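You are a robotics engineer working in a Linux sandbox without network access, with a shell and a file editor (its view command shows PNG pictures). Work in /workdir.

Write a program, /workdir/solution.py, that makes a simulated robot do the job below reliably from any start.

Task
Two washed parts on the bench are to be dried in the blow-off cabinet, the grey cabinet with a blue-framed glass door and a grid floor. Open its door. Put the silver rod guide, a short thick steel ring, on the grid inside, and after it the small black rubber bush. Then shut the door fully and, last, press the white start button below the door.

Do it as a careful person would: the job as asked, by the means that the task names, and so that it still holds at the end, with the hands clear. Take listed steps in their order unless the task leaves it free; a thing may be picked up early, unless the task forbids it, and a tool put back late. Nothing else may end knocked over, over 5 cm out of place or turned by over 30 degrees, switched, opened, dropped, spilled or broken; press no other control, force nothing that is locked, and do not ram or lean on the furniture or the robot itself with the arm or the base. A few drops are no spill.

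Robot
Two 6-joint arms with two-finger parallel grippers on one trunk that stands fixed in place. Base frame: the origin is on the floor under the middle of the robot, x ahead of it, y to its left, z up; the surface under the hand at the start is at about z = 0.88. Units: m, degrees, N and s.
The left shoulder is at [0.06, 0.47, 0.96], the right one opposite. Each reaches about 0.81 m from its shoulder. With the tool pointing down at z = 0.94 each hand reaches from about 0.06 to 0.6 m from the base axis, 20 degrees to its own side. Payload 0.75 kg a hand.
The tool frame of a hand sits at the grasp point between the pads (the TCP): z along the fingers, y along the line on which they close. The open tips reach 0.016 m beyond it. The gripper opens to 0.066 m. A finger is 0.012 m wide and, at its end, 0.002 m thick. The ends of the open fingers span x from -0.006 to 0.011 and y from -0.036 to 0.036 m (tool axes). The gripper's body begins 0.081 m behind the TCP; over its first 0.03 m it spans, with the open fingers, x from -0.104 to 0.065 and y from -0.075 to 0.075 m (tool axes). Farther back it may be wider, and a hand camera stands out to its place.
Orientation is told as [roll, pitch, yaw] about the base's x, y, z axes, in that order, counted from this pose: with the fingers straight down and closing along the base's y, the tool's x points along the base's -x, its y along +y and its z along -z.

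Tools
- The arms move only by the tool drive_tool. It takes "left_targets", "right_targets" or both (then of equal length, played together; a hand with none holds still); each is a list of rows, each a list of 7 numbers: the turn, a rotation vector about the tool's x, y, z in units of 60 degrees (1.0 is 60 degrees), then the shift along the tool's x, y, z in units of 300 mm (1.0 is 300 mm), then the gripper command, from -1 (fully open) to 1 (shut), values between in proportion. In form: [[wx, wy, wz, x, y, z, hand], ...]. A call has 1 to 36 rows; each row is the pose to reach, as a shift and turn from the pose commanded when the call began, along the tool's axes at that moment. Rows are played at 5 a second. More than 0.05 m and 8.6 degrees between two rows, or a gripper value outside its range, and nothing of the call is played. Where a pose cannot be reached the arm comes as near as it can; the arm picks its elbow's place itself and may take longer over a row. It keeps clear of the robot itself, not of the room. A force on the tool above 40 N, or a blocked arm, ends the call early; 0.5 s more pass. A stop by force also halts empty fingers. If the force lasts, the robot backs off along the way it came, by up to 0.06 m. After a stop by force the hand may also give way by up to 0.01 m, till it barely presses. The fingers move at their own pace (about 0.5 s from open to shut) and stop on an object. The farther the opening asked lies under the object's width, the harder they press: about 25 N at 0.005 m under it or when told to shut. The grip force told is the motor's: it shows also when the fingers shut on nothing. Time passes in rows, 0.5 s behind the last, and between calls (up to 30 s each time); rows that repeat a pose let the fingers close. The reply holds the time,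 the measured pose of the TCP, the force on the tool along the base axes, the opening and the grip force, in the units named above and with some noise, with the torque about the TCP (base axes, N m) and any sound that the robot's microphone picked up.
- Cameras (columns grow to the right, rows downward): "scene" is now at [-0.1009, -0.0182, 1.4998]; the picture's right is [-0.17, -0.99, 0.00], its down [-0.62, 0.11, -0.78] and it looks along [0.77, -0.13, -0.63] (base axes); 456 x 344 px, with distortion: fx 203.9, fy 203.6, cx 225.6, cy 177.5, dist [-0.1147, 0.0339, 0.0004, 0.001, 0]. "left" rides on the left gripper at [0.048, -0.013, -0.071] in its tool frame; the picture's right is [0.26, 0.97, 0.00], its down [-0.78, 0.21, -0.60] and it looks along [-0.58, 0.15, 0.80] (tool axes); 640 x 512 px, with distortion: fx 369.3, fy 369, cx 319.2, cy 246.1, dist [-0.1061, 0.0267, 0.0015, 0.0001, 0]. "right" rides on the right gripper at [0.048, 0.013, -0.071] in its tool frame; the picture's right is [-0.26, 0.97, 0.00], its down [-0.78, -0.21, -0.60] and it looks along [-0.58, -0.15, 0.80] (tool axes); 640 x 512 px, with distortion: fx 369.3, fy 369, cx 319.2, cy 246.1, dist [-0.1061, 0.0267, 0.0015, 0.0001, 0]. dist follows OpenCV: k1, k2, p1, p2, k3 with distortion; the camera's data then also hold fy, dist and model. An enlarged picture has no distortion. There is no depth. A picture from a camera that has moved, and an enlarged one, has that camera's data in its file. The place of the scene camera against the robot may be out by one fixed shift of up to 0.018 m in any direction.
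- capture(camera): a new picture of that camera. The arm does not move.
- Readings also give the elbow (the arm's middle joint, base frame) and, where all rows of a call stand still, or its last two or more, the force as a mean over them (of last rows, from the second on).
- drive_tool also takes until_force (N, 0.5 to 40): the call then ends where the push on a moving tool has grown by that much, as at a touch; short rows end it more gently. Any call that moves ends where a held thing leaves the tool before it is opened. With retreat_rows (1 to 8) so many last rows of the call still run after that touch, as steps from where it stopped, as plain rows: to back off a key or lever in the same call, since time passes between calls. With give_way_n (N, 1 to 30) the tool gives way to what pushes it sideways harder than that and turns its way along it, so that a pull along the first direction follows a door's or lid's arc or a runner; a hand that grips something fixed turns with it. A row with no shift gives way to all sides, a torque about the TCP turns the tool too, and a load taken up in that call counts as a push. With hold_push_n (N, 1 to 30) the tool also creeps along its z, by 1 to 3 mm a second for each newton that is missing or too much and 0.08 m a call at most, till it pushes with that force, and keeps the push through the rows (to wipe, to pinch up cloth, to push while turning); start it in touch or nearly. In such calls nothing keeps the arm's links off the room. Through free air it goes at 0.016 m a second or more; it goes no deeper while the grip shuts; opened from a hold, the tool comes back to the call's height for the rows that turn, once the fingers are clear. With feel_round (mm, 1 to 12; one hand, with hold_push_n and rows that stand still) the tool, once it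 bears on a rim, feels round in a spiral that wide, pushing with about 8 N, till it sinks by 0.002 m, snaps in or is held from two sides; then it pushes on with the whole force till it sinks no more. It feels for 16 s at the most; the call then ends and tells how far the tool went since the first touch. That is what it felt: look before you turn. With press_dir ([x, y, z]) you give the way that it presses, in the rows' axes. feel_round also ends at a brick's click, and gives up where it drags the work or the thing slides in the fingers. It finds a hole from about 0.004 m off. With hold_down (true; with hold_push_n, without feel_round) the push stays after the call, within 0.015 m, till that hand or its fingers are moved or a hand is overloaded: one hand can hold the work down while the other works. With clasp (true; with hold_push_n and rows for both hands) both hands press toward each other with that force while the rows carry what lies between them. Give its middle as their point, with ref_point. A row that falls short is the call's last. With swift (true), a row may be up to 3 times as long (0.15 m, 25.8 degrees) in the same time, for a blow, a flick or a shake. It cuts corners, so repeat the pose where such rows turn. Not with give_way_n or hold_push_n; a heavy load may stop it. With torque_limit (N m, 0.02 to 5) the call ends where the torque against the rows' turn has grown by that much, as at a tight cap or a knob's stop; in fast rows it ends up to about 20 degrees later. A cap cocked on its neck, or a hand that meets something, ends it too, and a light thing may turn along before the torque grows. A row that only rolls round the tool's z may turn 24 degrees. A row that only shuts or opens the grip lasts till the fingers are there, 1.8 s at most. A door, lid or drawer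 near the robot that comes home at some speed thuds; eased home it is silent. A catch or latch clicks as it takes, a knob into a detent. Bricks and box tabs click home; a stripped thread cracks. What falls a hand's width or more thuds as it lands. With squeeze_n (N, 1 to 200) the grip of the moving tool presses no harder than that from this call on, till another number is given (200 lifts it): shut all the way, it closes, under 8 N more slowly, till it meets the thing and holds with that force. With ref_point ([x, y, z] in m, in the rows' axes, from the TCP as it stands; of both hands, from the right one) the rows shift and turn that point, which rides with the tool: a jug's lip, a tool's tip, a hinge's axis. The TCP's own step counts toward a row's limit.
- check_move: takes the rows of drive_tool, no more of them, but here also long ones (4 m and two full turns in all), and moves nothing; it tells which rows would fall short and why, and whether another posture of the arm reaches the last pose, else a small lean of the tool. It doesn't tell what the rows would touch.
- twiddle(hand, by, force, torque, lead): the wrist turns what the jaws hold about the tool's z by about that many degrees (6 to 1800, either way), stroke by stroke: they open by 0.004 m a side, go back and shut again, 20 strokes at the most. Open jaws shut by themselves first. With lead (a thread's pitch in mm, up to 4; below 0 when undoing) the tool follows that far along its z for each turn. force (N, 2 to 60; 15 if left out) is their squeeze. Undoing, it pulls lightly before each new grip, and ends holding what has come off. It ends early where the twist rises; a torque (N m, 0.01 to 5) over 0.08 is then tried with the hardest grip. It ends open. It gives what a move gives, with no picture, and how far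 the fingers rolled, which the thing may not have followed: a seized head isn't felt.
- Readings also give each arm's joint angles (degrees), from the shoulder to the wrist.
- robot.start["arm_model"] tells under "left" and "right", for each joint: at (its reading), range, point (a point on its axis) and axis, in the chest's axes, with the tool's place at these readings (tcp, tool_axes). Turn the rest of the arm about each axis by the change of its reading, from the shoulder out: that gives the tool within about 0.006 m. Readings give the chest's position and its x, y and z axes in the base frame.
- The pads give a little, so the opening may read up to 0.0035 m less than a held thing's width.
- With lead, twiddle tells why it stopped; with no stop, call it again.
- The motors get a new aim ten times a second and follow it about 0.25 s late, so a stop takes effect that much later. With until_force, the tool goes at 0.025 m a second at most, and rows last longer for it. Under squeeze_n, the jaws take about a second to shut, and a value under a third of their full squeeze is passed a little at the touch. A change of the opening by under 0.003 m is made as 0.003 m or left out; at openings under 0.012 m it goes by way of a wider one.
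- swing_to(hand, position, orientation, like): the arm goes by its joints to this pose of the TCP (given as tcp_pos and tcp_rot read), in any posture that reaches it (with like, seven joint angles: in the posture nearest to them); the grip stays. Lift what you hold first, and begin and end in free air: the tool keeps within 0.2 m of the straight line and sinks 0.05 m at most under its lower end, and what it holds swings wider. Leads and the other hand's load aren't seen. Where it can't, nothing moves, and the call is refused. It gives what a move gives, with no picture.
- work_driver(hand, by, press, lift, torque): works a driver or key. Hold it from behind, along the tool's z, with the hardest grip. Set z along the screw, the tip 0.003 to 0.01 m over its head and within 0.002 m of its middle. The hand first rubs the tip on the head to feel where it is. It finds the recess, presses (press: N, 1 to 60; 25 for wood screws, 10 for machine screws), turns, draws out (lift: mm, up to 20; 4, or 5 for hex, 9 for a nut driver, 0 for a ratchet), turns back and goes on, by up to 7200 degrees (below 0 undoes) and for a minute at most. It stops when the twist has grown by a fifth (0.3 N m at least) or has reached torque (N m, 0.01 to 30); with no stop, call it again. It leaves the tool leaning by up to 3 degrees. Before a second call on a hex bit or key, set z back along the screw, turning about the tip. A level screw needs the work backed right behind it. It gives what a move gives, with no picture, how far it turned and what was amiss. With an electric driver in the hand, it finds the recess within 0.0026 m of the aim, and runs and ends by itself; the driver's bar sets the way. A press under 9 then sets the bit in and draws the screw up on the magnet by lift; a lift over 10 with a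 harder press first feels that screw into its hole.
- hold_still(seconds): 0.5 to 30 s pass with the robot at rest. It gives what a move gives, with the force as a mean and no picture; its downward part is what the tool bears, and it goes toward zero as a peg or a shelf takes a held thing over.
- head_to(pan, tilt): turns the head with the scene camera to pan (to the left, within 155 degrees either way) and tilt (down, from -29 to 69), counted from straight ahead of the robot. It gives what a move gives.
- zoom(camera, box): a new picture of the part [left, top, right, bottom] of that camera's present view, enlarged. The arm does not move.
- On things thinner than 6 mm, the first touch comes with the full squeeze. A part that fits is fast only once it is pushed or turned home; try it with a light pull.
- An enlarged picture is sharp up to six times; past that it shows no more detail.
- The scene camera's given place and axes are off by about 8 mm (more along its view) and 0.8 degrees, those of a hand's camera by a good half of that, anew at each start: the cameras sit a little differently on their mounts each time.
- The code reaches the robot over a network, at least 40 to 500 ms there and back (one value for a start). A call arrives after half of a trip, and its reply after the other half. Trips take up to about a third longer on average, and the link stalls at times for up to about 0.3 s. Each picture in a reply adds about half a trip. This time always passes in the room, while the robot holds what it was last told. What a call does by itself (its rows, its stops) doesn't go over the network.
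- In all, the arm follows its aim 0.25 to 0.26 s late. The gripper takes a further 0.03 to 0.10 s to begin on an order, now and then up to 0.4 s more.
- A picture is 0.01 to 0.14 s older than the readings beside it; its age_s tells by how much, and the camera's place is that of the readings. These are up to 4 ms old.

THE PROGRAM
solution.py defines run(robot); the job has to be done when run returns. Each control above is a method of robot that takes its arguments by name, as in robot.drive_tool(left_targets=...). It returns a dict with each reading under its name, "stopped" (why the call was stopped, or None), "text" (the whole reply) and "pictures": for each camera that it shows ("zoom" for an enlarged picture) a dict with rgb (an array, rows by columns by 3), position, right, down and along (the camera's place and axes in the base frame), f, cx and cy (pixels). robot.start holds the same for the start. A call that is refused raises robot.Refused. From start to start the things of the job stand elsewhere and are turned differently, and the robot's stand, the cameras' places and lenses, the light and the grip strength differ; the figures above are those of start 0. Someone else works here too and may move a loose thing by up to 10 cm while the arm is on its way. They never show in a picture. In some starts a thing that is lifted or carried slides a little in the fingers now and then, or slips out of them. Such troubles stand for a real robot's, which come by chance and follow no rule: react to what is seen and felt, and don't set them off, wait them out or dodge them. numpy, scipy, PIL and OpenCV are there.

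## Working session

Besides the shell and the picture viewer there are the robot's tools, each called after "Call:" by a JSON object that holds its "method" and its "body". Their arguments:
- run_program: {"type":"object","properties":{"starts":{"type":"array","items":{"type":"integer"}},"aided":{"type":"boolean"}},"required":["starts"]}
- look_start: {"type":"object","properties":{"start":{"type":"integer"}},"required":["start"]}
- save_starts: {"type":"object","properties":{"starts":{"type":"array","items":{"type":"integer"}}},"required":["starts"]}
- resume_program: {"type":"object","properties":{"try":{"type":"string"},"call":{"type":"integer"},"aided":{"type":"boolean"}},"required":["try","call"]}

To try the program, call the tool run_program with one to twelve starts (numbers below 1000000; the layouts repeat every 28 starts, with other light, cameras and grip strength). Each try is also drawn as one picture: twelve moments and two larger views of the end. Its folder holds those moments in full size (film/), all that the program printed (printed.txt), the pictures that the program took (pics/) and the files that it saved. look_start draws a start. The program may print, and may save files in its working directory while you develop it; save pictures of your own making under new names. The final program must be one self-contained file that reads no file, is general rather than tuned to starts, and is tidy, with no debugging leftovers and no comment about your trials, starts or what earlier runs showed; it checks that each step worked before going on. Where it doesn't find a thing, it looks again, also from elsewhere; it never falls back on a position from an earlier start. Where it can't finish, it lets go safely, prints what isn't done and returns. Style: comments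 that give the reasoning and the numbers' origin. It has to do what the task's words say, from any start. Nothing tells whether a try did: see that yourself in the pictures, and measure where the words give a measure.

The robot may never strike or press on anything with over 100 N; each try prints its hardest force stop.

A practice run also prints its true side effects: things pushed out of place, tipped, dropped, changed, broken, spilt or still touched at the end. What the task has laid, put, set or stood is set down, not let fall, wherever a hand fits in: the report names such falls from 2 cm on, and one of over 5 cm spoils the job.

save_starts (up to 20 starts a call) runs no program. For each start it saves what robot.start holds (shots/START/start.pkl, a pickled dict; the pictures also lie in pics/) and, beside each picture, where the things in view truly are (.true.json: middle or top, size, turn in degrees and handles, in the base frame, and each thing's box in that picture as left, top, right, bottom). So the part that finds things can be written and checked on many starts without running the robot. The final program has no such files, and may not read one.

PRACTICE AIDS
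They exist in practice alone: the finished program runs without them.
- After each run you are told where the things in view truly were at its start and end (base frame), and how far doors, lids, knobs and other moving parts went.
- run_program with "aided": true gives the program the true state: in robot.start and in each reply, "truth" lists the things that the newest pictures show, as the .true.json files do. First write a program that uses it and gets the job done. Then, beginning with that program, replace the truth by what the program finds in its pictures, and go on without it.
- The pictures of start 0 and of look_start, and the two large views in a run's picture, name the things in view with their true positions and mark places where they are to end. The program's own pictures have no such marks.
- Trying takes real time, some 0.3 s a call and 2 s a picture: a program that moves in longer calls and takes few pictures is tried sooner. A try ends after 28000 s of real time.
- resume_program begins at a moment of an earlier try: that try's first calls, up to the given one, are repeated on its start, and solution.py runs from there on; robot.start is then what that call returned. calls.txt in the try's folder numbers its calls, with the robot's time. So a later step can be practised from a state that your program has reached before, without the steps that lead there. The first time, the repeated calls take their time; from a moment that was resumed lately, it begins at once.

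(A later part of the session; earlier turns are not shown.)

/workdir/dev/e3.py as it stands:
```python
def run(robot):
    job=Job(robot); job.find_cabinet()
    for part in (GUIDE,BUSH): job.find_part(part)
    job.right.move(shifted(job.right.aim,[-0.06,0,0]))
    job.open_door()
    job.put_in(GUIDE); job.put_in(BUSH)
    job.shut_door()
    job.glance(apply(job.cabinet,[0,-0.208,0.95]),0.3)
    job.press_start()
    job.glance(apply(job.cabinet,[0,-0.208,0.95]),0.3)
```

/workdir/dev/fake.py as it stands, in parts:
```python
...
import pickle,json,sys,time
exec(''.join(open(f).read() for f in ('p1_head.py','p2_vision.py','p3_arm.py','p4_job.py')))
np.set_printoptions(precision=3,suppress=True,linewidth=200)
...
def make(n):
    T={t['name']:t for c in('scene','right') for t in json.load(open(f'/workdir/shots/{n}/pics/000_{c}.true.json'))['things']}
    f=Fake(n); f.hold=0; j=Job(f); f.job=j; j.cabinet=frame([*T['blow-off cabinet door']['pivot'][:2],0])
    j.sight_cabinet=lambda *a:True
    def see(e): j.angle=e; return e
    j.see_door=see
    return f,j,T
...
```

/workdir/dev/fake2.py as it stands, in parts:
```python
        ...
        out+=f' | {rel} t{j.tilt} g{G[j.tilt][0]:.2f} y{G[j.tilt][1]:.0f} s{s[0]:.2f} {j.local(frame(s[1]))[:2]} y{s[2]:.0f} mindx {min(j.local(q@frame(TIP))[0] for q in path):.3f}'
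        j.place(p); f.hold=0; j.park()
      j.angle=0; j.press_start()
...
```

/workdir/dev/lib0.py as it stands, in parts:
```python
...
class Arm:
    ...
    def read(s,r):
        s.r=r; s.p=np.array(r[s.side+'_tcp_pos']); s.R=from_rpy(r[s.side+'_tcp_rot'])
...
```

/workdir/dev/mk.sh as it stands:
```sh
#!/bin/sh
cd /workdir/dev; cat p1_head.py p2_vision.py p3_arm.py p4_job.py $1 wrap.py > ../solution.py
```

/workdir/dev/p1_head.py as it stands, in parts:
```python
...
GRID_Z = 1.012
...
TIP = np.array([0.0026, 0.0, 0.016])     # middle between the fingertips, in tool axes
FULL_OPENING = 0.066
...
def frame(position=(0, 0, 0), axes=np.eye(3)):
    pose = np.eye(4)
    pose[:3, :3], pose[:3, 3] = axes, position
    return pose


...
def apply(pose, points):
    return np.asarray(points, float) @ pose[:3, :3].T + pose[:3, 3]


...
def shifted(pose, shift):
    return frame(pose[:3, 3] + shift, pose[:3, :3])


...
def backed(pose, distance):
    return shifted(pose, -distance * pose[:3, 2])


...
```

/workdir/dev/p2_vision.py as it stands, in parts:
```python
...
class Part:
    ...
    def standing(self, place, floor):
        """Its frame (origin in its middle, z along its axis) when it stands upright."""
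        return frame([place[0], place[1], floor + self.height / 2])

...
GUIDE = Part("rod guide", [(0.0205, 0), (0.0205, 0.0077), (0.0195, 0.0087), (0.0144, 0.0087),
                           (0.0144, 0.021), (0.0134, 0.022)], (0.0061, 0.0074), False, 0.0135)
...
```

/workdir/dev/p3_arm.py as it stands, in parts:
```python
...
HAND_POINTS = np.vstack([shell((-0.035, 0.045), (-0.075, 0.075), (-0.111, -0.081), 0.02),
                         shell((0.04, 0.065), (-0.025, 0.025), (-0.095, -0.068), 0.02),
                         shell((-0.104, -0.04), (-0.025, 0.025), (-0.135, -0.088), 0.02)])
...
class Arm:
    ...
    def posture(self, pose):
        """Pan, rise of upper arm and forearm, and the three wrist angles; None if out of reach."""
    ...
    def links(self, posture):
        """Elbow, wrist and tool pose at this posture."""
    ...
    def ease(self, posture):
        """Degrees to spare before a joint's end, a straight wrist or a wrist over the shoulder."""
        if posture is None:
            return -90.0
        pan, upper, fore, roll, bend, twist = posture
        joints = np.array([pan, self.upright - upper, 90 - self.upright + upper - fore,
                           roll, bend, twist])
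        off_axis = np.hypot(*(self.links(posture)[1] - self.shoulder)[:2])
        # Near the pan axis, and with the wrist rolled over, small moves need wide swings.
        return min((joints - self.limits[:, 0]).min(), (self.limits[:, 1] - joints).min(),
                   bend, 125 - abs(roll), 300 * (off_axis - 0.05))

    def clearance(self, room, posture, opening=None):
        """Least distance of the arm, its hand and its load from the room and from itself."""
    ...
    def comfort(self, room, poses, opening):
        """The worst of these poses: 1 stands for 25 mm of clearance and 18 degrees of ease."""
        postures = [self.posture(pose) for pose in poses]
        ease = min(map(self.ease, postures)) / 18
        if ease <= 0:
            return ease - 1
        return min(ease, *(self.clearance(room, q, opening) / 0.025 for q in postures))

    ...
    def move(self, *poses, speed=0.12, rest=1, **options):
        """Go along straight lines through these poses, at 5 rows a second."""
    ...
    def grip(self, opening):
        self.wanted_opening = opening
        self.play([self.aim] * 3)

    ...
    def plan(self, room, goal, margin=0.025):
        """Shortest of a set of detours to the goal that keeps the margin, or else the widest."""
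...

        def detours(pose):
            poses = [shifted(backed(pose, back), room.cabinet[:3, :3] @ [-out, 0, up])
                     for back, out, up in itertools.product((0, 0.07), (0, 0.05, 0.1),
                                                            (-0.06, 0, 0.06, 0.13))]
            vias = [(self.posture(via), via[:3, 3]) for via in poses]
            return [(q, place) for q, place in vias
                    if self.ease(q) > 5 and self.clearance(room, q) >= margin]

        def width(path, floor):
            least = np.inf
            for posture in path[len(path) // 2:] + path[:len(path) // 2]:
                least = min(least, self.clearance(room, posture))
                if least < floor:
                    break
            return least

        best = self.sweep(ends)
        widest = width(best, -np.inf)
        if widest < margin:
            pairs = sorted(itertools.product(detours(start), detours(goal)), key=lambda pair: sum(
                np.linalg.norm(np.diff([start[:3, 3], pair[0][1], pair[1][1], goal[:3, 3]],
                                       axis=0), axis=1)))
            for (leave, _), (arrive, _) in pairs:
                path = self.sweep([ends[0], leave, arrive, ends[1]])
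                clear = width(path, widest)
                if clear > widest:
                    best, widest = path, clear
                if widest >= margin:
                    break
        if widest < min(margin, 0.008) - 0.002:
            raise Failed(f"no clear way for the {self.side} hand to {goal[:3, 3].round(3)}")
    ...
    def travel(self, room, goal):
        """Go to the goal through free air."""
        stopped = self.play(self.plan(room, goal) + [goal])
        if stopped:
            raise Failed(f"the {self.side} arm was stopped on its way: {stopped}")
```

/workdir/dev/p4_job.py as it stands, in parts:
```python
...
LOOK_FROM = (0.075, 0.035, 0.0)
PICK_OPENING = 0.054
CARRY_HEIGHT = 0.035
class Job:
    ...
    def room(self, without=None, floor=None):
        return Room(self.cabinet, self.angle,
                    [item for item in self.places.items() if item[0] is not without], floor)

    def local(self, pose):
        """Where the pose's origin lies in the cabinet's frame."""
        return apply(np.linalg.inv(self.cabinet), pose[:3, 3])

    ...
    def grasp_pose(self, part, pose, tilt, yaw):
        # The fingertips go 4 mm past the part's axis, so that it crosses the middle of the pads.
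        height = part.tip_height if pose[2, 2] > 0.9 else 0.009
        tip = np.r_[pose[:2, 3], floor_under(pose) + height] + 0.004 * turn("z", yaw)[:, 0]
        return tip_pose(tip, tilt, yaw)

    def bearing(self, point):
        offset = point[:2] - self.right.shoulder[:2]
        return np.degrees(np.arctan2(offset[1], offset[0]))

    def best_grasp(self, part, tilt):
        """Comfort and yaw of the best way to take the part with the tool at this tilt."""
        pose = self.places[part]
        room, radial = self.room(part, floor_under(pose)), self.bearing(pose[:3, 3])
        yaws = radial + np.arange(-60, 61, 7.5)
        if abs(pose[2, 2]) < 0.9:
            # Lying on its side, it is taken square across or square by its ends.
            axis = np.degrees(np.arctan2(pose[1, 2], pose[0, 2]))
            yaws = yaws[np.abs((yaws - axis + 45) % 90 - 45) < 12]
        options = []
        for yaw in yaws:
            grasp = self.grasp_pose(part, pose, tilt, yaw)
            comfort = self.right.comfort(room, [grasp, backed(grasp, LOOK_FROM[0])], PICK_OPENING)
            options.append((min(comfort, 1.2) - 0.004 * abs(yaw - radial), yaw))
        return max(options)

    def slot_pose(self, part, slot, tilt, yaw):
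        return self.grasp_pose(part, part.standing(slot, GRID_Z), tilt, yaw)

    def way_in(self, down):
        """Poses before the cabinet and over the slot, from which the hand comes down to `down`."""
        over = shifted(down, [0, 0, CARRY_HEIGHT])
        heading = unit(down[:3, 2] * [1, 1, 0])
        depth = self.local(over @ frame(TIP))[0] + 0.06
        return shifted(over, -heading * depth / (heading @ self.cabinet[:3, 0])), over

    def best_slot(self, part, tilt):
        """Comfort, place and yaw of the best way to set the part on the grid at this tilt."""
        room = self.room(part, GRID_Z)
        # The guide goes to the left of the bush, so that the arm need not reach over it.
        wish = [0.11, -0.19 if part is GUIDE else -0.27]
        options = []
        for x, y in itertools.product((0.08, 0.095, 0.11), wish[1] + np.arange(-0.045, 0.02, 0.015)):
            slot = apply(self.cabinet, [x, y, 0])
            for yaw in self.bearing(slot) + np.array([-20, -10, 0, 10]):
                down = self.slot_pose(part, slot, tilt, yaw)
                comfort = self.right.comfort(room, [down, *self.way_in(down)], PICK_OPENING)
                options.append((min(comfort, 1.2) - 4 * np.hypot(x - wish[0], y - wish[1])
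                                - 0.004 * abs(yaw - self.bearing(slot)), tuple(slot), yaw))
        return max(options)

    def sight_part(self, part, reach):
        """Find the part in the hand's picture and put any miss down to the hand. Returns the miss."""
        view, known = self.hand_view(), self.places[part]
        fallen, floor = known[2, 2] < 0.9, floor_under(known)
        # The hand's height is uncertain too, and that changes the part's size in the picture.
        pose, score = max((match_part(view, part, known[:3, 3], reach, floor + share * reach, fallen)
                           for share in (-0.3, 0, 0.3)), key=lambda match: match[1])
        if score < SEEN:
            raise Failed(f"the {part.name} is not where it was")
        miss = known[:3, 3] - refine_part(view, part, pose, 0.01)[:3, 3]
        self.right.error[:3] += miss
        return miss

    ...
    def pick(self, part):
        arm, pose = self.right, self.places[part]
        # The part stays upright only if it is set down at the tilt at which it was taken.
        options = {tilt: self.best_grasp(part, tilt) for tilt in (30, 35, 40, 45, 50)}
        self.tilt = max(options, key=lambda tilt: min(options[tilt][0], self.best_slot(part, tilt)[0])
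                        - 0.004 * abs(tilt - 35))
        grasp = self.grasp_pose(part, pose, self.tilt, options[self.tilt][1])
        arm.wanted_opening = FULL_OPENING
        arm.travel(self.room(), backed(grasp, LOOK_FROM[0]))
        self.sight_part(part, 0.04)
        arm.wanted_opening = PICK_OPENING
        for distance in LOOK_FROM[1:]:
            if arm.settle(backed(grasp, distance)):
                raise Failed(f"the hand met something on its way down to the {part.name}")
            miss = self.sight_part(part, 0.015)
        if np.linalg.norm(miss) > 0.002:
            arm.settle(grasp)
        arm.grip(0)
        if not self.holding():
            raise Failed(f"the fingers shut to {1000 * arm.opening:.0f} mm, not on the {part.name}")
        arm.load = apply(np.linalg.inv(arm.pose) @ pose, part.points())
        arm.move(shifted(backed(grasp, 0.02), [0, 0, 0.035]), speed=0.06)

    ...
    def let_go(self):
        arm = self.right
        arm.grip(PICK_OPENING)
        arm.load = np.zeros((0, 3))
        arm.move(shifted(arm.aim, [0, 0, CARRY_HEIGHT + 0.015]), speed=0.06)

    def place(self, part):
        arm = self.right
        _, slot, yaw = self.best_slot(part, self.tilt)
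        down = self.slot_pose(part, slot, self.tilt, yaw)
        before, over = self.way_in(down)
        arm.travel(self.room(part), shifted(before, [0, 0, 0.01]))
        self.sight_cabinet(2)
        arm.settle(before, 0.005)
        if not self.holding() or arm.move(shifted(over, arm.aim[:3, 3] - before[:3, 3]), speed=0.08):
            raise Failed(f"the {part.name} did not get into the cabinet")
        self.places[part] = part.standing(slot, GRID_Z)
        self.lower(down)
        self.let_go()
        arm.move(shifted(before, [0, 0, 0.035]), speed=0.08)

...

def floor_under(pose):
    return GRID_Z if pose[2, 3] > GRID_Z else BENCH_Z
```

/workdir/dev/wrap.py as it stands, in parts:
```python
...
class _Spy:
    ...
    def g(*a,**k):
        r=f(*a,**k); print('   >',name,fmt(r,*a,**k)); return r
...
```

```bash
cd /workdir/dev; python3 - <<'E'
s=open('p3_arm.py').read()
s=s.replace('''        """Degrees to spare before a joint's end, a straight wrist or a wrist over the shoulder."""''','''        """Degrees to spare before a joint's end or a posture in which the arm steers badly."""''')
s=s.replace('''        # Near the pan axis, and with the wrist rolled over, small moves need wide swings.
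        return min((joints - self.limits[:, 0]).min(), (self.limits[:, 1] - joints).min(),
                   bend, 125 - abs(roll), 300 * (off_axis - 0.05))''','''        # Small moves need wide swings with the wrist or the elbow straight, with the wrist rolled
        # over, and near the pan axis.
        return min((joints - self.limits[:, 0]).min(), (self.limits[:, 1] - joints).min(),
                   bend, (upper - fore - 15) / 1.5, 125 - abs(roll), 300 * (off_axis - 0.05))''')
old=s[s.index("        def detours(pose):"):s.index("        def width(path, floor):")]
s=s.replace(old,'''        def detours(pose, end, other):
            # Back off from this end, or take on the other end's shape before swinging round.
            vias = [self.posture(shifted(backed(pose, back), room.cabinet[:3, :3] @ [-out, 0, up]))
                    for back, out, up in itertools.product((0, 0.07), (0, 0.05, 0.1),
                                                           (-0.06, 0, 0.06, 0.13))]
            vias += [np.r_[pan, other[1:]] for pan in np.linspace(end[0], other[0], 4)[:3]]
            return [(via, self.links(via)[2][:3, 3]) for via in vias
                    if self.ease(via) > 5 and self.clearance(room, via) >= margin]

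''')
s=s.replace('''            pairs = sorted(itertools.product(detours(start), detours(goal)), key=lambda pair: sum(
                np.linalg.norm(np.diff([start[:3, 3], pair[0][1], pair[1][1], goal[:3, 3]],
                                       axis=0), axis=1)))
            for (leave, _), (arrive, _) in pairs:''','''            pairs = itertools.product(detours(start, *ends), detours(goal, *ends[::-1]))
            for (leave, _), (arrive, _) in sorted(pairs, key=length):''')
s=s.replace('''        def width(path, floor):''','''        def length(pair):
            corners = [start[:3, 3], pair[0][1], pair[1][1], goal[:3, 3]]
            return np.linalg.norm(np.diff(corners, axis=0), axis=1).sum()

        def width(path, floor):''')
open('p3_arm.py','w').write(s)
E
cat > t9.py <<'E'
exec(open('fake.py').read().split("if __name__")[0])
for n in (0,1,3,17):
    f,j,T=make(n); j.angle=92; room=j.room(None,GRID_Z); print('cab',j.cabinet[:2,3])
    ys=np.arange(-0.15,-0.33,-0.02); print('            ',ys)
    for tilt in (35,42,50):
      for x in (0.075,0.10,0.125):
        row=''
        for y in ys:
            slot=apply(j.cabinet,[x,y,0]); b=j.bearing(slot)
            c,yaw=max((j.right.comfort(room,[d,*j.way_in(d)],PICK_OPENING),yaw) for yaw in (-30,-20,-10,0,10,20) for d in [j.slot_pose(GUIDE,slot,tilt,b+yaw)])
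            row+=f' {c:5.2f}/{yaw:<3d}'
        print(tilt,f'{x:.3f}',row)
E
python3 t9.py
```

```text
cab [0.475 0.058]
             [-0.15 -0.17 -0.19 -0.21 -0.23 -0.25 -0.27 -0.29 -0.31]
35 0.075   0.84/0    1.05/0    1.23/0    1.36/-10  1.50/-10  1.58/-10  1.62/-20  1.39/-30  0.62/-30
35 0.100   0.39/0    0.67/0    0.89/0    1.01/-10  1.10/-20  1.15/-20  1.17/-30  1.17/-30  0.65/-30
35 0.125  -6.00/20   0.08/0    0.19/-10  0.30/-20  0.43/-30  0.41/-30  0.38/-30  0.39/-20  0.38/-20
42 0.075   1.32/0    1.49/0    1.60/0    1.60/10   1.60/-30  1.60/-30  1.60/-20  1.42/-30  0.67/-30
42 0.100   1.01/0    1.20/0    1.36/0    1.50/0    1.60/-10  1.60/-20  1.60/-20  1.45/-30  0.70/-30
42 0.125   0.61/0    0.79/-10  0.86/-10  1.00/-20  1.02/-20  1.10/-30  1.08/-30  1.05/-30  0.73/-30
50 0.075   1.58/-20  1.58/10   1.58/10   1.58/-10  1.58/-20  1.58/-30  1.58/-30  1.46/-30  0.73/-30
50 0.100   1.50/0    1.58/10   1.58/10   1.58/10   1.58/-30  1.58/-30  1.58/-20  1.50/-30  0.77/-30
50 0.125   1.20/0    1.37/0    1.48/-10  1.57/-10  1.58/-10  1.58/-20  1.58/-30  1.54/-30  0.81/-30
cab [0.475 0.158]
             [-0.15 -0.17 -0.19 -0.21 -0.23 -0.25 -0.27 -0.29 -0.31]
35 0.075  -6.00/20  -6.00/20  -6.00/20   0.23/0    0.58/0    0.84/0    0.90/-20  0.92/-30  0.39/-30
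35 0.100  -6.00/20  -6.00/20  -6.00/20  -6.00/20  -1.05/0    0.39/0    0.62/-10  0.49/-30  0.42/-30
35 0.125  -6.00/20  -6.00/20  -6.00/20  -6.00/20  -6.00/20  -6.00/20   0.09/0    0.17/-20  0.17/-30
42 0.075  -6.00/20   0.31/0    0.66/0    0.92/0    1.14/0    1.19/-10  1.25/-20  1.11/-30  0.39/-30
42 0.100  -6.00/20  -6.00/20   0.12/0    0.51/0    0.79/0    0.97/-10  1.03/-20  1.00/-30  0.42/-30
42 0.125  -6.00/20  -6.00/20  -6.00/20  -1.26/0    0.30/0    0.61/0    0.63/-20  0.59/-30  0.48/-30
50 0.075   0.75/0    1.01/0    1.23/0    1.42/0    1.55/-10  1.58/-20  1.55/-30  1.11/-30  0.40/-30
50 0.100   0.28/0    0.64/0    0.91/0    1.14/0    1.33/0    1.32/-20  1.27/-30  1.13/-30  0.42/-30
50 0.125  -6.00/20   0.08/0    0.49/0    0.78/0    1.01/0    1.15/-10  1.07/-20  1.11/-30  0.48/-30
cab [0.425 0.208]
             [-0.15 -0.17 -0.19 -0.21 -0.23 -0.25 -0.27 -0.29 -0.31]
35 0.075  -6.00/20  -6.00/20  -6.00/20   0.28/0    0.66/0    0.89/-10  0.83/-30  0.76/-30  0.08/-30
35 0.100  -6.00/20  -6.00/20  -6.00/20  -6.00/20   0.17/0    0.51/-10  0.67/-20  0.68/-30 -0.00/-30
35 0.125  -6.00/20  -6.00/20  -6.00/20  -6.00/20  -6.00/20  -1.04/0    0.19/-10  0.23/-30  0.04/-30
42 0.075  -6.00/20   0.26/0    0.66/0    0.95/0    1.19/0    1.24/-20  1.26/-30  0.77/-30  0.06/-30
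42 0.100  -6.00/20  -6.00/20   0.20/0    0.60/0    0.89/0    0.97/-10  0.96/-30  0.67/-30  0.01/-30
42 0.125  -6.00/20  -6.00/20  -6.00/20   0.06/0    0.43/-10  0.73/-10  0.77/-20  0.70/-30 -0.00/-30
50 0.075   0.69/0    0.99/0    1.24/0    1.45/0    1.48/-10  1.46/-30  1.46/-30  0.76/-30  0.07/-30
50 0.100   0.25/0    0.66/0    0.95/0    1.19/0    1.36/-10  1.29/-20  1.36/-30  0.70/-30 -0.01/-30
50 0.125  -6.00/20   0.17/0    0.59/0    0.82/-10  1.07/-10  1.14/-20  1.10/-30  0.65/-30  0.02/-30
cab [0.425 0.158]
             [-0.15 -0.17 -0.19 -0.21 -0.23 -0.25 -0.27 -0.29 -0.31]
35 0.075  -1.01/0    0.48/0    0.80/0    1.05/0    1.22/-10  1.32/-20  1.35/-30  0.97/-30  0.26/-30
35 0.100  -6.00/20  -1.18/0    0.38/0    0.71/0    0.92/-10  1.03/-20  1.06/-30  0.94/-30  0.26/-30
35 0.125  -6.00/20  -6.00/20  -6.00/20   0.19/0    0.21/-20  0.34/-30  0.36/-30  0.38/-30  0.31/-30
42 0.075   0.81/0    1.07/0    1.29/0    1.49/0    1.60/-10  1.60/-20  1.60/-30  0.97/-30  0.26/-30
42 0.100   0.41/0    0.75/0    1.01/0    1.23/0    1.38/-10  1.44/-20  1.44/-30  0.94/-30  0.25/-30
42 0.125  -6.00/20   0.30/0    0.59/-10  0.75/-10  0.89/-20  0.95/-30  1.05/-30  0.97/-30  0.29/-30
50 0.075   1.34/0    1.54/0    1.58/-10  1.58/-10  1.58/-10  1.58/-30  1.58/-30  0.97/-30  0.26/-30
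50 0.100   1.07/0    1.30/0    1.49/0    1.58/-10  1.58/-10  1.58/-30  1.58/-30  0.94/-30  0.27/-30
50 0.125   0.74/0    1.01/0    1.20/0    1.38/-10  1.46/-10  1.58/-20  1.54/-30  0.96/-30  0.30/-30
```

```bash
cd /workdir/dev; python3 - <<'E'
s=open('p4_job.py').read()
old=s[s.index("    def best_grasp("):s.index("    def slot_pose(")]
s=s.replace(old,'''    def best_grasp(self, part, tilt):
        """Comfort and tool pose of the best way to take the part with the tool at this tilt."""
        pose = self.places[part]
        room = self.room(part, floor_under(pose))
        yaws = self.bearing(pose[:3, 3]) + np.array(sorted(range(-60, 61, 6), key=abs))
        if abs(pose[2, 2]) < 0.9:
            # Lying on its side, it is taken square across or square by its ends.
            axis = np.degrees(np.arctan2(pose[1, 2], pose[0, 2]))
            yaws = yaws[np.abs((yaws - axis + 45) % 90 - 45) < 13]
        return choose((self.right.comfort(room, [grasp, backed(grasp, LOOK_FROM[0])], PICK_OPENING),
                       grasp) for yaw in yaws for grasp in [self.grasp_pose(part, pose, tilt, yaw)])

''')
old=s[s.index("    def slot_pose("):s.index("    def way_in(")]
s=s.replace(old,'')
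old=s[s.index("    def best_slot("):s.index("    def sight_part(")]
s=s.replace(old,'''    def best_slot(self, part, tilt):
        """Comfort, place and tool pose of the best way to set the part down at this tilt."""
        room = self.room(part, GRID_Z)
        # The guide goes to the left of the bush, so that the arm need not reach over it. Both
        # stand wholly on the grid, which begins 40 mm behind the door.
        across = (-0.19, -0.205, -0.22) if part is GUIDE else (-0.27, -0.285, -0.255)
        slots = [part.standing(apply(self.cabinet, [x, y, 0]), GRID_Z)
                 for y in across for x in (0.10, 0.085)]
        return choose((self.right.comfort(room, [down, *self.way_in(down)], 0.044), slot, down)
                      for slot in slots for aside in (0, -10, -20, -30)
                      for down in [self.grasp_pose(part, slot, tilt,
                                                   self.bearing(slot[:3, 3]) + aside)])

''')
old=s[s.index("        options = {tilt: self.best_grasp"):s.index("        arm.wanted_opening = FULL_OPENING\n        arm.travel(self.room(), backed(grasp")]
s=s.replace(old,'''        _, self.tilt, grasp = choose(
            (min(comfort, self.best_slot(part, tilt)[0]), tilt, grasp)
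            for tilt in (41, 45, 37, 49, 33) for comfort, grasp in [self.best_grasp(part, tilt)])
''')
s=s.replace('''        _, slot, yaw = self.best_slot(part, self.tilt)
        down = self.slot_pose(part, slot, self.tilt, yaw)
''','''        _, slot, down = self.best_slot(part, self.tilt)
''')
s=s.replace("self.places[part] = part.standing(slot, GRID_Z)","self.places[part] = slot")
s=s.replace('''        arm.grip(PICK_OPENING)
        arm.load = np.zeros((0, 3))
        arm.move(shifted(arm.aim, [0, 0, CARRY_HEIGHT + 0.015]), speed=0.06)
''','''        arm.grip(arm.opening + 0.018)
        arm.load = np.zeros((0, 3))
        arm.move(shifted(arm.aim, [0, 0, CARRY_HEIGHT]), speed=0.06, rest=0)
''')
s=s.replace("arm.move(shifted(backed(grasp, 0.02), [0, 0, 0.035]), speed=0.06)","arm.move(shifted(grasp, [0, 0, 0.03]), shifted(backed(grasp, 0.02), [0, 0, 0.045]), speed=0.06)")
s=s.replace('''def floor_under(pose):''','''def choose(options):
    """The first of these (comfort, ...) tuples that is comfortable, or else the best of them."""
    best = None
    for option in options:
        if best is None or option[0] > best[0]:
            best = option
        if option[0] >= 1:
            break
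    return best


def floor_under(pose):''')
open('p4_job.py','w').write(s)
s=open('fake2.py').read()
old=s[s.index("        G={t:"):s.index("        j.place(p)")]
s=s.replace(old,'''        j.pick(p); s=j.best_slot(p,j.tilt); g=j.best_grasp(p,j.tilt); yw=lambda P:np.degrees(np.arctan2(P[1,2],P[0,2]))
        path=j.right.plan(j.room(p),shifted(j.way_in(s[2])[0],[0,0,.01]))
        out+=f' | {rel} t{j.tilt} g{g[0]:.2f} y{yw(g[1]):.0f} s{s[0]:.2f} {j.local(s[1])[:2]} y{yw(s[2]):.0f} mindx {min(j.local(q@frame(TIP))[0] for q in path):.3f}'
''')
open('fake2.py','w').write(s)
E
(python3 fake2.py 0 1 2 3 4 5 6 7 8 9 10 11 12 13 > /tmp/a.txt 2>&1 & python3 fake2.py 14 15 16 17 18 19 20 21 22 23 24 25 26 27 > /tmp/b.txt 2>&1; wait); cat /tmp/a.txt /tmp/b.txt; python3 fake.py 0 1 3 6 7 17 | awk '/start/ || $3<14'
```

```text
start 0 [0.475 0.058] | [-0.098 -0.569] t41 g1.02 y-43 s1.20 [ 0.1  -0.19] y33 mindx -0.098 | [-0.12  -0.318] t41 g1.05 y17 s1.13 [ 0.1  -0.27] y7 mindx -0.113 0.7
start 1 [0.475 0.158] | [-0.038 -0.573] t45 g0.55 y-34 s1.11 [ 0.085 -0.22 ] y39 mindx -0.060 | [ 0.009 -0.463] t41 g0.45 y21 s0.65 [ 0.085 -0.285] y14 mindx -0.060 2.0
start 2 [0.475 0.158] | [-0.051 -0.627] t45 g1.01 y-24 s1.10 [ 0.085 -0.22 ] y39 mindx -0.064 | [-0.092 -0.276] t49 g1.09 y29 s0.67 [ 0.085 -0.285] y14 mindx -0.088 1.6
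start 3 [0.425 0.208] | [-0.063 -0.607] t45 g0.98 y-47 s1.16 [ 0.085 -0.22 ] y46 mindx -0.070 | [-0.107 -0.471] t49 g1.08 y-3 s0.65 [ 0.085 -0.285] y11 mindx -0.110 1.7
start 4 [0.475 0.058] | [-0.063 -0.461] t41 g1.04 y-7 s1.20 [ 0.1  -0.19] y33 mindx -0.066 | [-0.04  -0.286] t45 g0.69 y21 s1.14 [ 0.1  -0.27] y7 mindx -0.060 0.7
start 5 [0.475 0.158] | [-0.023 -0.451] t49 g0.82 y36 s1.05 [ 0.085 -0.19 ] y41 mindx -0.060 | [-0.056 -0.355] t41 g1.10 y19 s1.18 [ 0.085 -0.27 ] y16 mindx -0.060 1.3
start 6 [0.425 0.108] | [-0.102 -0.485] t41 g1.05 y73 s1.20 [ 0.1  -0.19] y40 mindx -0.102 | [-0.132 -0.417] t41 g1.08 y-19 s1.19 [ 0.1  -0.27] y13 mindx -0.132 0.8
start 7 [0.475 0.108] | [-0.025 -0.413] t49 g0.22 y53 s1.20 [ 0.1  -0.19] y37 mindx -0.060 | [-0.138 -0.417] t41 g1.02 y-6 s1.20 [ 0.1  -0.27] y11 mindx -0.134 0.9
start 8 [0.475 0.108] | [-0.04  -0.533] t41 g1.08 y-17 s1.03 [ 0.085 -0.19 ] y38 mindx -0.060 | [-0.081 -0.376] t41 g1.08 y13 s1.12 [ 0.1  -0.27] y11 mindx -0.079 0.8
start 9 [0.475 0.158] | [-0.097 -0.426] t45 g1.12 y8 s1.10 [ 0.085 -0.22 ] y39 mindx -0.102 | [-0.057 -0.212] t49 g1.02 y25 s0.67 [ 0.085 -0.285] y14 mindx -0.061 1.4
start 10 [0.475 0.158] | [-0.023 -0.549] t45 g0.35 y-31 s1.11 [ 0.085 -0.22 ] y39 mindx -0.060 | [-0.123 -0.464] t49 g1.12 y-13 s0.67 [ 0.085 -0.285] y14 mindx -0.124 1.6
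start 11 [0.475 0.058] | [-0.139 -0.521] t41 g1.03 y55 s1.20 [ 0.1  -0.19] y33 mindx -0.139 | [-0.124 -0.432] t41 g1.02 y-24 s1.13 [ 0.1  -0.27] y7 mindx -0.120 0.7
start 12 [0.425 0.108] | [-0.104 -0.498] t41 g1.14 y-43 s1.20 [ 0.1  -0.19] y40 mindx -0.110 | [-0.125 -0.286] t41 g1.08 y33 s1.18 [ 0.1  -0.27] y14 mindx -0.116 0.7
start 13 [0.475 0.158] | [-0.02  -0.461] t45 g0.80 y5 s1.11 [ 0.085 -0.22 ] y39 mindx -0.060 | [-0.142 -0.406] t49 g1.10 y3 s0.67 [ 0.085 -0.285] y14 mindx -0.141 1.8
start 14 [0.475 0.158] | [-0.077 -0.35 ] t45 g1.06 y21 s1.10 [ 0.085 -0.22 ] y39 mindx -0.080 | [-0.112 -0.233] t49 g1.07 y35 s0.67 [ 0.085 -0.285] y14 mindx -0.104 1.6
start 15 [0.425 0.108] | [-0.058 -0.408] t49 g0.99 y65 s1.20 [ 0.1  -0.19] y40 mindx -0.069 | [-0.141 -0.382] t41 g1.07 y-7 s1.19 [ 0.1  -0.27] y14 mindx -0.140 1.0
start 16 [0.425 0.208] | [-0.027 -0.628] t45 g0.11 y20 s1.16 [ 0.085 -0.22 ] y46 mindx -0.060 | [-0.064 -0.406] t49 g1.05 y24 s0.65 [ 0.085 -0.285] y11 mindx -0.062 1.8
start 17 [0.425 0.158] | [-0.027 -0.477] t41 g1.11 y6 s1.12 [ 0.085 -0.19 ] y44 mindx -0.060 | [-0.106 -0.284] t41 g1.08 y35 s1.04 [ 0.1  -0.27] y8 mindx -0.097 1.1
start 18 [0.425 0.108] | [-0.038 -0.459] t41 g1.06 y-4 s1.20 [ 0.1  -0.19] y40 mindx -0.060 | [-0.12 -0.28] t41 g1.08 y33 s1.18 [ 0.1  -0.27] y14 mindx -0.109 0.7
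start 19 [0.475 0.058] | [-0.084 -0.467] t33 g0.83 y-32 s1.03 [ 0.085 -0.205] y23 mindx -0.083 | [-0.138 -0.42 ] t41 g1.07 y-27 s1.12 [ 0.085 -0.285] y6 mindx -0.134 1.0
start 20 [0.475 0.058] | [-0.12  -0.385] t41 g1.10 y-10 s1.20 [ 0.1  -0.19] y33 mindx -0.126 | [-0.068 -0.277] t41 g1.08 y18 s1.13 [ 0.1  -0.27] y7 mindx -0.068 0.6
start 21 [0.475 0.058] | [-0.022 -0.51 ] t41 g1.09 y-15 s1.20 [ 0.1  -0.19] y33 mindx -0.060 | [-0.039 -0.352] t41 g0.95 y-11 s1.13 [ 0.1  -0.27] y7 mindx -0.060 0.8
start 22 [0.475 0.158] | [-0.059 -0.519] t45 g1.08 y41 s1.11 [ 0.085 -0.22 ] y39 mindx -0.064 | [-0.122 -0.407] t49 g1.02 y7 s0.67 [ 0.085 -0.285] y14 mindx -0.119 1.3
start 23 [0.475 0.158] | [-0.013 -0.484] t49 g0.82 y8 s1.05 [ 0.085 -0.19 ] y41 mindx -0.100 | [-0.085 -0.4  ] t41 g1.07 y17 s1.18 [ 0.085 -0.27 ] y16 mindx -0.082 1.4
start 24 [0.425 0.158] | [-0.081 -0.571] t41 g1.00 y-37 s1.12 [ 0.085 -0.19 ] y44 mindx -0.086 | [-0.059 -0.386] t41 g1.08 y20 s1.04 [ 0.1  -0.27] y8 mindx -0.060 0.9
start 25 [0.425 0.158] | [-0.132 -0.533] t37 g1.00 y-38 s1.02 [ 0.085 -0.205] y43 mindx -0.136 | [-0.135 -0.344] t41 g1.08 y33 s1.01 [ 0.1   -0.285] y6 mindx -0.124 1.1
start 26 [0.475 0.058] | [-0.117 -0.562] t41 g1.10 y-55 s1.20 [ 0.1  -0.19] y33 mindx -0.117 | [-0.129 -0.319] t41 g1.09 y12 s1.13 [ 0.1  -0.27] y7 mindx -0.122 0.6
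start 27 [0.475 0.158] | [-0.032 -0.516] t45 g1.09 y-2 s1.11 [ 0.085 -0.22 ] y39 mindx -0.060 | [-0.029 -0.423] t49 g0.62 y-2 s0.67 [ 0.085 -0.285] y14 mindx -0.060 1.8
start 0 [0.475 0.058] 1.0
   travel<push_open:733 ease 3 clear 0.041 rows 52 [143. 136.  22. -58. 105.  73.]
   travel<press_home:733 ease 10 clear 0.029 rows 32 [  0. 119.  39.   0. 109.   0.]
start 1 [0.475 0.158] 0.8
   move<swing_back:656 ease 12 clear 1 rows 56 [-65.  79. -21.  -7.  12.   8.]
start 3 [0.425 0.208] 1.2
   travel<pull_handle:733 ease 13 clear 0.026 rows 24 [ -0. 106.  22.  -0. 113.  -0.]
   move<swing_back:656 ease 11 clear 1 rows 56 [-70.  93. -22.   4.  11.  -4.]
start 6 [0.425 0.108] 0.9
   move<swing_back:656 ease 12 clear 1 rows 57 [-74.  80. -21.  -5.  12.   5.]
   travel<press_home:733 ease 10 clear 0.027 rows 30 [  0. 119.  39.   0. 109.   0.]
start 7 [0.475 0.108] 0.8
start 17 [0.425 0.158] 0.9
   travel<pull_handle:733 ease 13 clear 0.001 rows 19 [  0. 106.  22.   0. 113.   0.]
   travel<push_open:733 ease 7 clear 0.04 rows 29 [ 45. 136.  12.  39.  52. -44.]
   move<swing_back:656 ease 11 clear 1 rows 56 [-72.  87. -22.  -5.  11.   5.]
```

```bash
cd /workdir/dev; sed -i 's/for tilt in (41, 45, 37, 49, 33)/for tilt in (41, 45, 37, 49, 53, 33)/' p4_job.py; sed -i 's/shell((0.04, 0.065), (-0.025, 0.025), (-0.095, -0.068), 0.02)/shell((0.04, 0.065), (0.0, 0.026), (-0.09, -0.066), 0.02)/' p3_arm.py; python3 fake2.py 1 4 5 7 10 13 16 27; ./mk.sh e3.py
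```

```text
start 1 [0.475 0.158] | [-0.038 -0.573] t45 g0.55 y-34 s1.11 [ 0.085 -0.22 ] y39 mindx -0.060 | [ 0.009 -0.463] t41 g0.45 y21 s0.65 [ 0.085 -0.285] y14 mindx -0.060 1.9
start 4 [0.475 0.058] | [-0.063 -0.461] t41 g1.04 y-7 s1.20 [ 0.1  -0.19] y33 mindx -0.066 | [-0.04  -0.286] t45 g0.69 y21 s1.14 [ 0.1  -0.27] y7 mindx -0.060 0.6
start 5 [0.475 0.158] | [-0.023 -0.451] t49 g0.82 y36 s1.05 [ 0.085 -0.19 ] y41 mindx -0.060 | [-0.056 -0.355] t41 g1.10 y19 s1.18 [ 0.085 -0.27 ] y16 mindx -0.060 1.2
start 7 [0.475 0.108] | [-0.025 -0.413] t45 g0.21 y53 s1.12 [ 0.1  -0.19] y37 mindx -0.060 | [-0.138 -0.417] t41 g1.02 y-6 s1.20 [ 0.1  -0.27] y11 mindx -0.134 0.9
start 10 [0.475 0.158] | [-0.023 -0.549] t45 g0.31 y-37 s1.11 [ 0.085 -0.22 ] y39 mindx -0.060 | [-0.123 -0.464] t53 g1.04 y-13 s0.68 [ 0.085 -0.285] y14 mindx -0.126 1.6
start 13 [0.475 0.158] | [-0.02  -0.461] t45 g0.80 y5 s1.11 [ 0.085 -0.22 ] y39 mindx -0.060 | [-0.142 -0.406] t53 g1.20 y-3 s0.68 [ 0.085 -0.285] y14 mindx -0.143 1.8
start 16 [0.425 0.208] | [-0.027 -0.628] t45 g0.11 y20 s1.16 [ 0.085 -0.22 ] y46 mindx -0.060 | [-0.064 -0.406] t53 g1.02 y18 s0.66 [ 0.085 -0.285] y11 mindx -0.065 1.7
start 27 [0.475 0.158] | [-0.032 -0.516] t45 g1.09 y-2 s1.11 [ 0.085 -0.22 ] y39 mindx -0.060 | [-0.029 -0.423] t53 g0.62 y-8 s0.68 [ 0.085 -0.285] y14 mindx -0.060 1.8
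```

Call:
{"method": "run_program", "body": {"starts": [0], "aided": true}}

```text
start 0: the program ran to its end; ended at 234 s after 133 calls; force stops 0; side effects: none; picture: runs/006_start0/film.png
truly, at the start (base frame, m): blow-off cabinet door middle [0.483, -0.152, 1.162], turned to 0.0 degrees (shut 0.0, open 110.0); wet rod guide middle [0.377, -0.511, 0.891], turned -43.0 degrees; blow-off cabinet grid top [0.635, -0.15, 1.012], turned -90.0 degrees; test bush middle [0.355, -0.26, 0.895], turned 140.0 degrees; salt test coupon middle [0.445, 0.34, 0.921], turned -90.0 degrees; salt spray chamber start button middle [0.37, 0.385, 0.83], slid to -0.0 (shut 0.0, open 0.004); venting drill guard door middle [0.484, -0.748, 1.264], turned to 0.0 degrees (shut 0.0, open 110.0); salt spray chamber stop button middle [0.37, 0.295, 0.83], slid to -0.0 (shut 0.0, open 0.004); blow-off cabinet stop button middle [0.468, -0.195, 0.915], slid to -0.0 (shut 0.0, open 0.004)
truly, at the end (base frame, m): blow-off cabinet door middle [0.483, -0.152, 1.162], turned to -0.0 degrees (shut 0.0, open 110.0); wet rod guide middle [0.579, -0.13, 1.023], turned 33.0 degrees; blow-off cabinet grid top [0.635, -0.15, 1.012], turned -90.0 degrees; test bush middle [0.584, -0.213, 1.027], turned 127.0 degrees; blow-off cabinet start button middle [0.468, -0.105, 0.915], slid to -0.0 (shut 0.0, open 0.004); salt test coupon middle [0.445, 0.34, 0.921], turned -90.0 degrees; venting drill start button middle [0.468, -0.705, 0.915], slid to -0.0 (shut 0.0, open 0.004); salt spray chamber start button middle [0.37, 0.385, 0.83], slid to -0.0 (shut 0.0, open 0.004); venting drill guard door middle [0.484, -0.748, 1.264], turned to 0.0 degrees (shut 0.0, open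 110.0); blow-off cabinet stop button middle [0.468, -0.195, 0.915], slid to -0.0 (shut 0.0, open 0.004); salt spray chamber stop button middle [0.37, 0.295, 0.83], slid to -0.0 (shut 0.0, open 0.004); venting drill stop button middle [0.468, -0.795, 0.915], slid to -0.0 (shut 0.0, open 0.004); air bench nuts drawer middle [0.526, -0.595, 0.747], slid to 0.0 (shut 0.0, open 0.352)
truly, parts that move: blow-off cabinet door turns from 0 (shut) to 110 (open) degrees: 0 at the start, 0 to 92.9 on the way, -0 at the end; salt spray chamber start button slides from 0 (shut) to 4 (open) mm: -0 at the start, -0 to -0 on the way, -0 at the end; venting drill guard door turns from 0 (shut) to 110 (open) degrees: 0 at the start, 0 to 0 on the way, 0 at the end; salt spray chamber stop button slides from 0 (shut) to 4 (open) mm: -0 at the start, -0 to -0 on the way, -0 at the end; blow-off cabinet stop button slides from 0 (shut) to 4 (open) mm: -0 at the start, -0 to -0 on the way, -0 at the end; blow-off cabinet start button slides from 0 (shut) to 4 (open) mm: -0 at the start, -0 to 4 on the way, -0 at the end; air bench nuts drawer slides from 0 (shut) to 352 (open) mm: 0 at the start, 0 to 0 on the way, 0 at the end; venting drill drill turns from 0 (shut) to 360 (open) degrees: -0 at the start, -0 to -0 on the way, -0 at the end
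0 J[ 42 -31 106 -56  46  55]  
#108 202.5 travel<park<press_home<shut_door r14 p[ 0.322 -0.477  1.092] lag [0 1 4] 0.9 F[3 1 4] o0.0 g20 J[ -2 -30 114   0  78  -2]  
   > fit_door 0.26 share 0.92 true -0.0
#113 206.5 grip<press_start r3 p[ 0.322 -0.477  1.09 ] lag [0 1 2] 0.6 F[2 0 3] o0.0 g20 J[ -2 -30 114   0  78  -2]  
#114 212.3 travel<press_start r25 p[ 0.388 -0.12   0.952] lag [ 0 -5 -3] 1.0 F[ -6 -11   2] o0.0 g20 J[ 63  12 112 -71  45 104]  
#115 capture {'taken': ''} None
   > fit_camera [-9.7 14.4 -1.7] [ 0.3 -0.7  0.6] angle 0.3 n 52
#116 214.2 move<settle<press_start r5 p[ 0.419 -0.124  0.923] lag [-1 -3 -2] 0.7 F[-8 -9  3] o0.0 g19 J[ 59  18 111 -79  41 111]  
#117 215.2 move<settle<press_start r2 p[ 0.421 -0.12   0.924] lag [-1 -3 -2] 0.5 F[ -6 -12   2] o0.0 g19 J[ 59  18 110 -78  41 110]  
#118 capture {'taken': ''} None
   > fit_camera [-12.5  10.2  -1. ] [0.8 0.1 2.4] angle 0.3 n 28
#119 216.9 move<settle<press_start r3 p[ 0.442 -0.124  0.923] lag [-2 -3 -2] 0.7 F[ -9 -11   2] o0.0 g20 J[ 56  20 108 -79  39 108]  
#120 217.9 move<settle<press_start r2 p[ 0.444 -0.12   0.925] lag [-1 -3 -2] 0.7 F[ -9 -11   3] o0.0 g20 J[ 56  20 107 -78  39 107]  
#121 capture {'taken': ''} None
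   > fit_camera [-14.1  14.8  -7.7] [ 3.1 -5.4 -2.1] angle 0.3 n 14
#122 219.2 move<settle<press_start r2 p[ 0.449 -0.122  0.924] lag [-1 -2 -1] 0.7 F[-6 -6  4] o0.0 g20 J[ 55  20 107 -79  39 107]  
#123 220.3 move<settle<press_start r2 p[ 0.449 -0.122  0.924] lag [-1 -3 -2] 0.7 F[ -8 -12   1] o0.0 g20 J[ 55  20 107 -78  39 107]  
#124 221.3 move<settle<press_start r2 p[ 0.45  -0.12   0.925] lag [-1 -3 -2] 0.5 F[ -8 -13   1] o0.0 g20 J[ 55  21 106 -78  39 107]  
#125 222.3 move<press_start r2 p[ 0.454 -0.119  0.926] lag [-1 -2 -1] 0.6 F[-10 -10   2] o0.0 g19 J[ 55  21 106 -78  39 106]  
#126 223.3 move<press_start r2 p[ 0.455 -0.12   0.926] lag [-3 -3 -1] 0.7 F[-10 -11   2] o0.0 g19 J[ 55  21 106 -78  39 106]  
#127 224.3 move<press_start r2 p[ 0.458 -0.119  0.925] lag [-4 -2 -2] 0.7 F[-12 -12   2] o0.0 g19 J[ 55  21 105 -77  38 105]  
#128 225.3 move<press_start r2 p[ 0.46  -0.119  0.925] lag [-4 -2 -2] 0.7 F[-14 -13   2] o0.0 g20 J[ 54  22 105 -77  38 105]  {'heard': 'click'}
#129 capture {'taken': ''} None
#130 226.9 move<press_start r4 p[ 0.407 -0.12   0.951] lag [  2   0 -14] 1.7 F[10 13 -5] o0.0 g20 J[ 61  14 110 -72  44 103]  
#131 232.7 travel<park<press_start r25 p[ 0.316 -0.483  1.096] lag [-4  1 -1] 0.4 F[-10   0  -6] o0.0 g20 J[ -4 -32 114   1  78  -3]
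```

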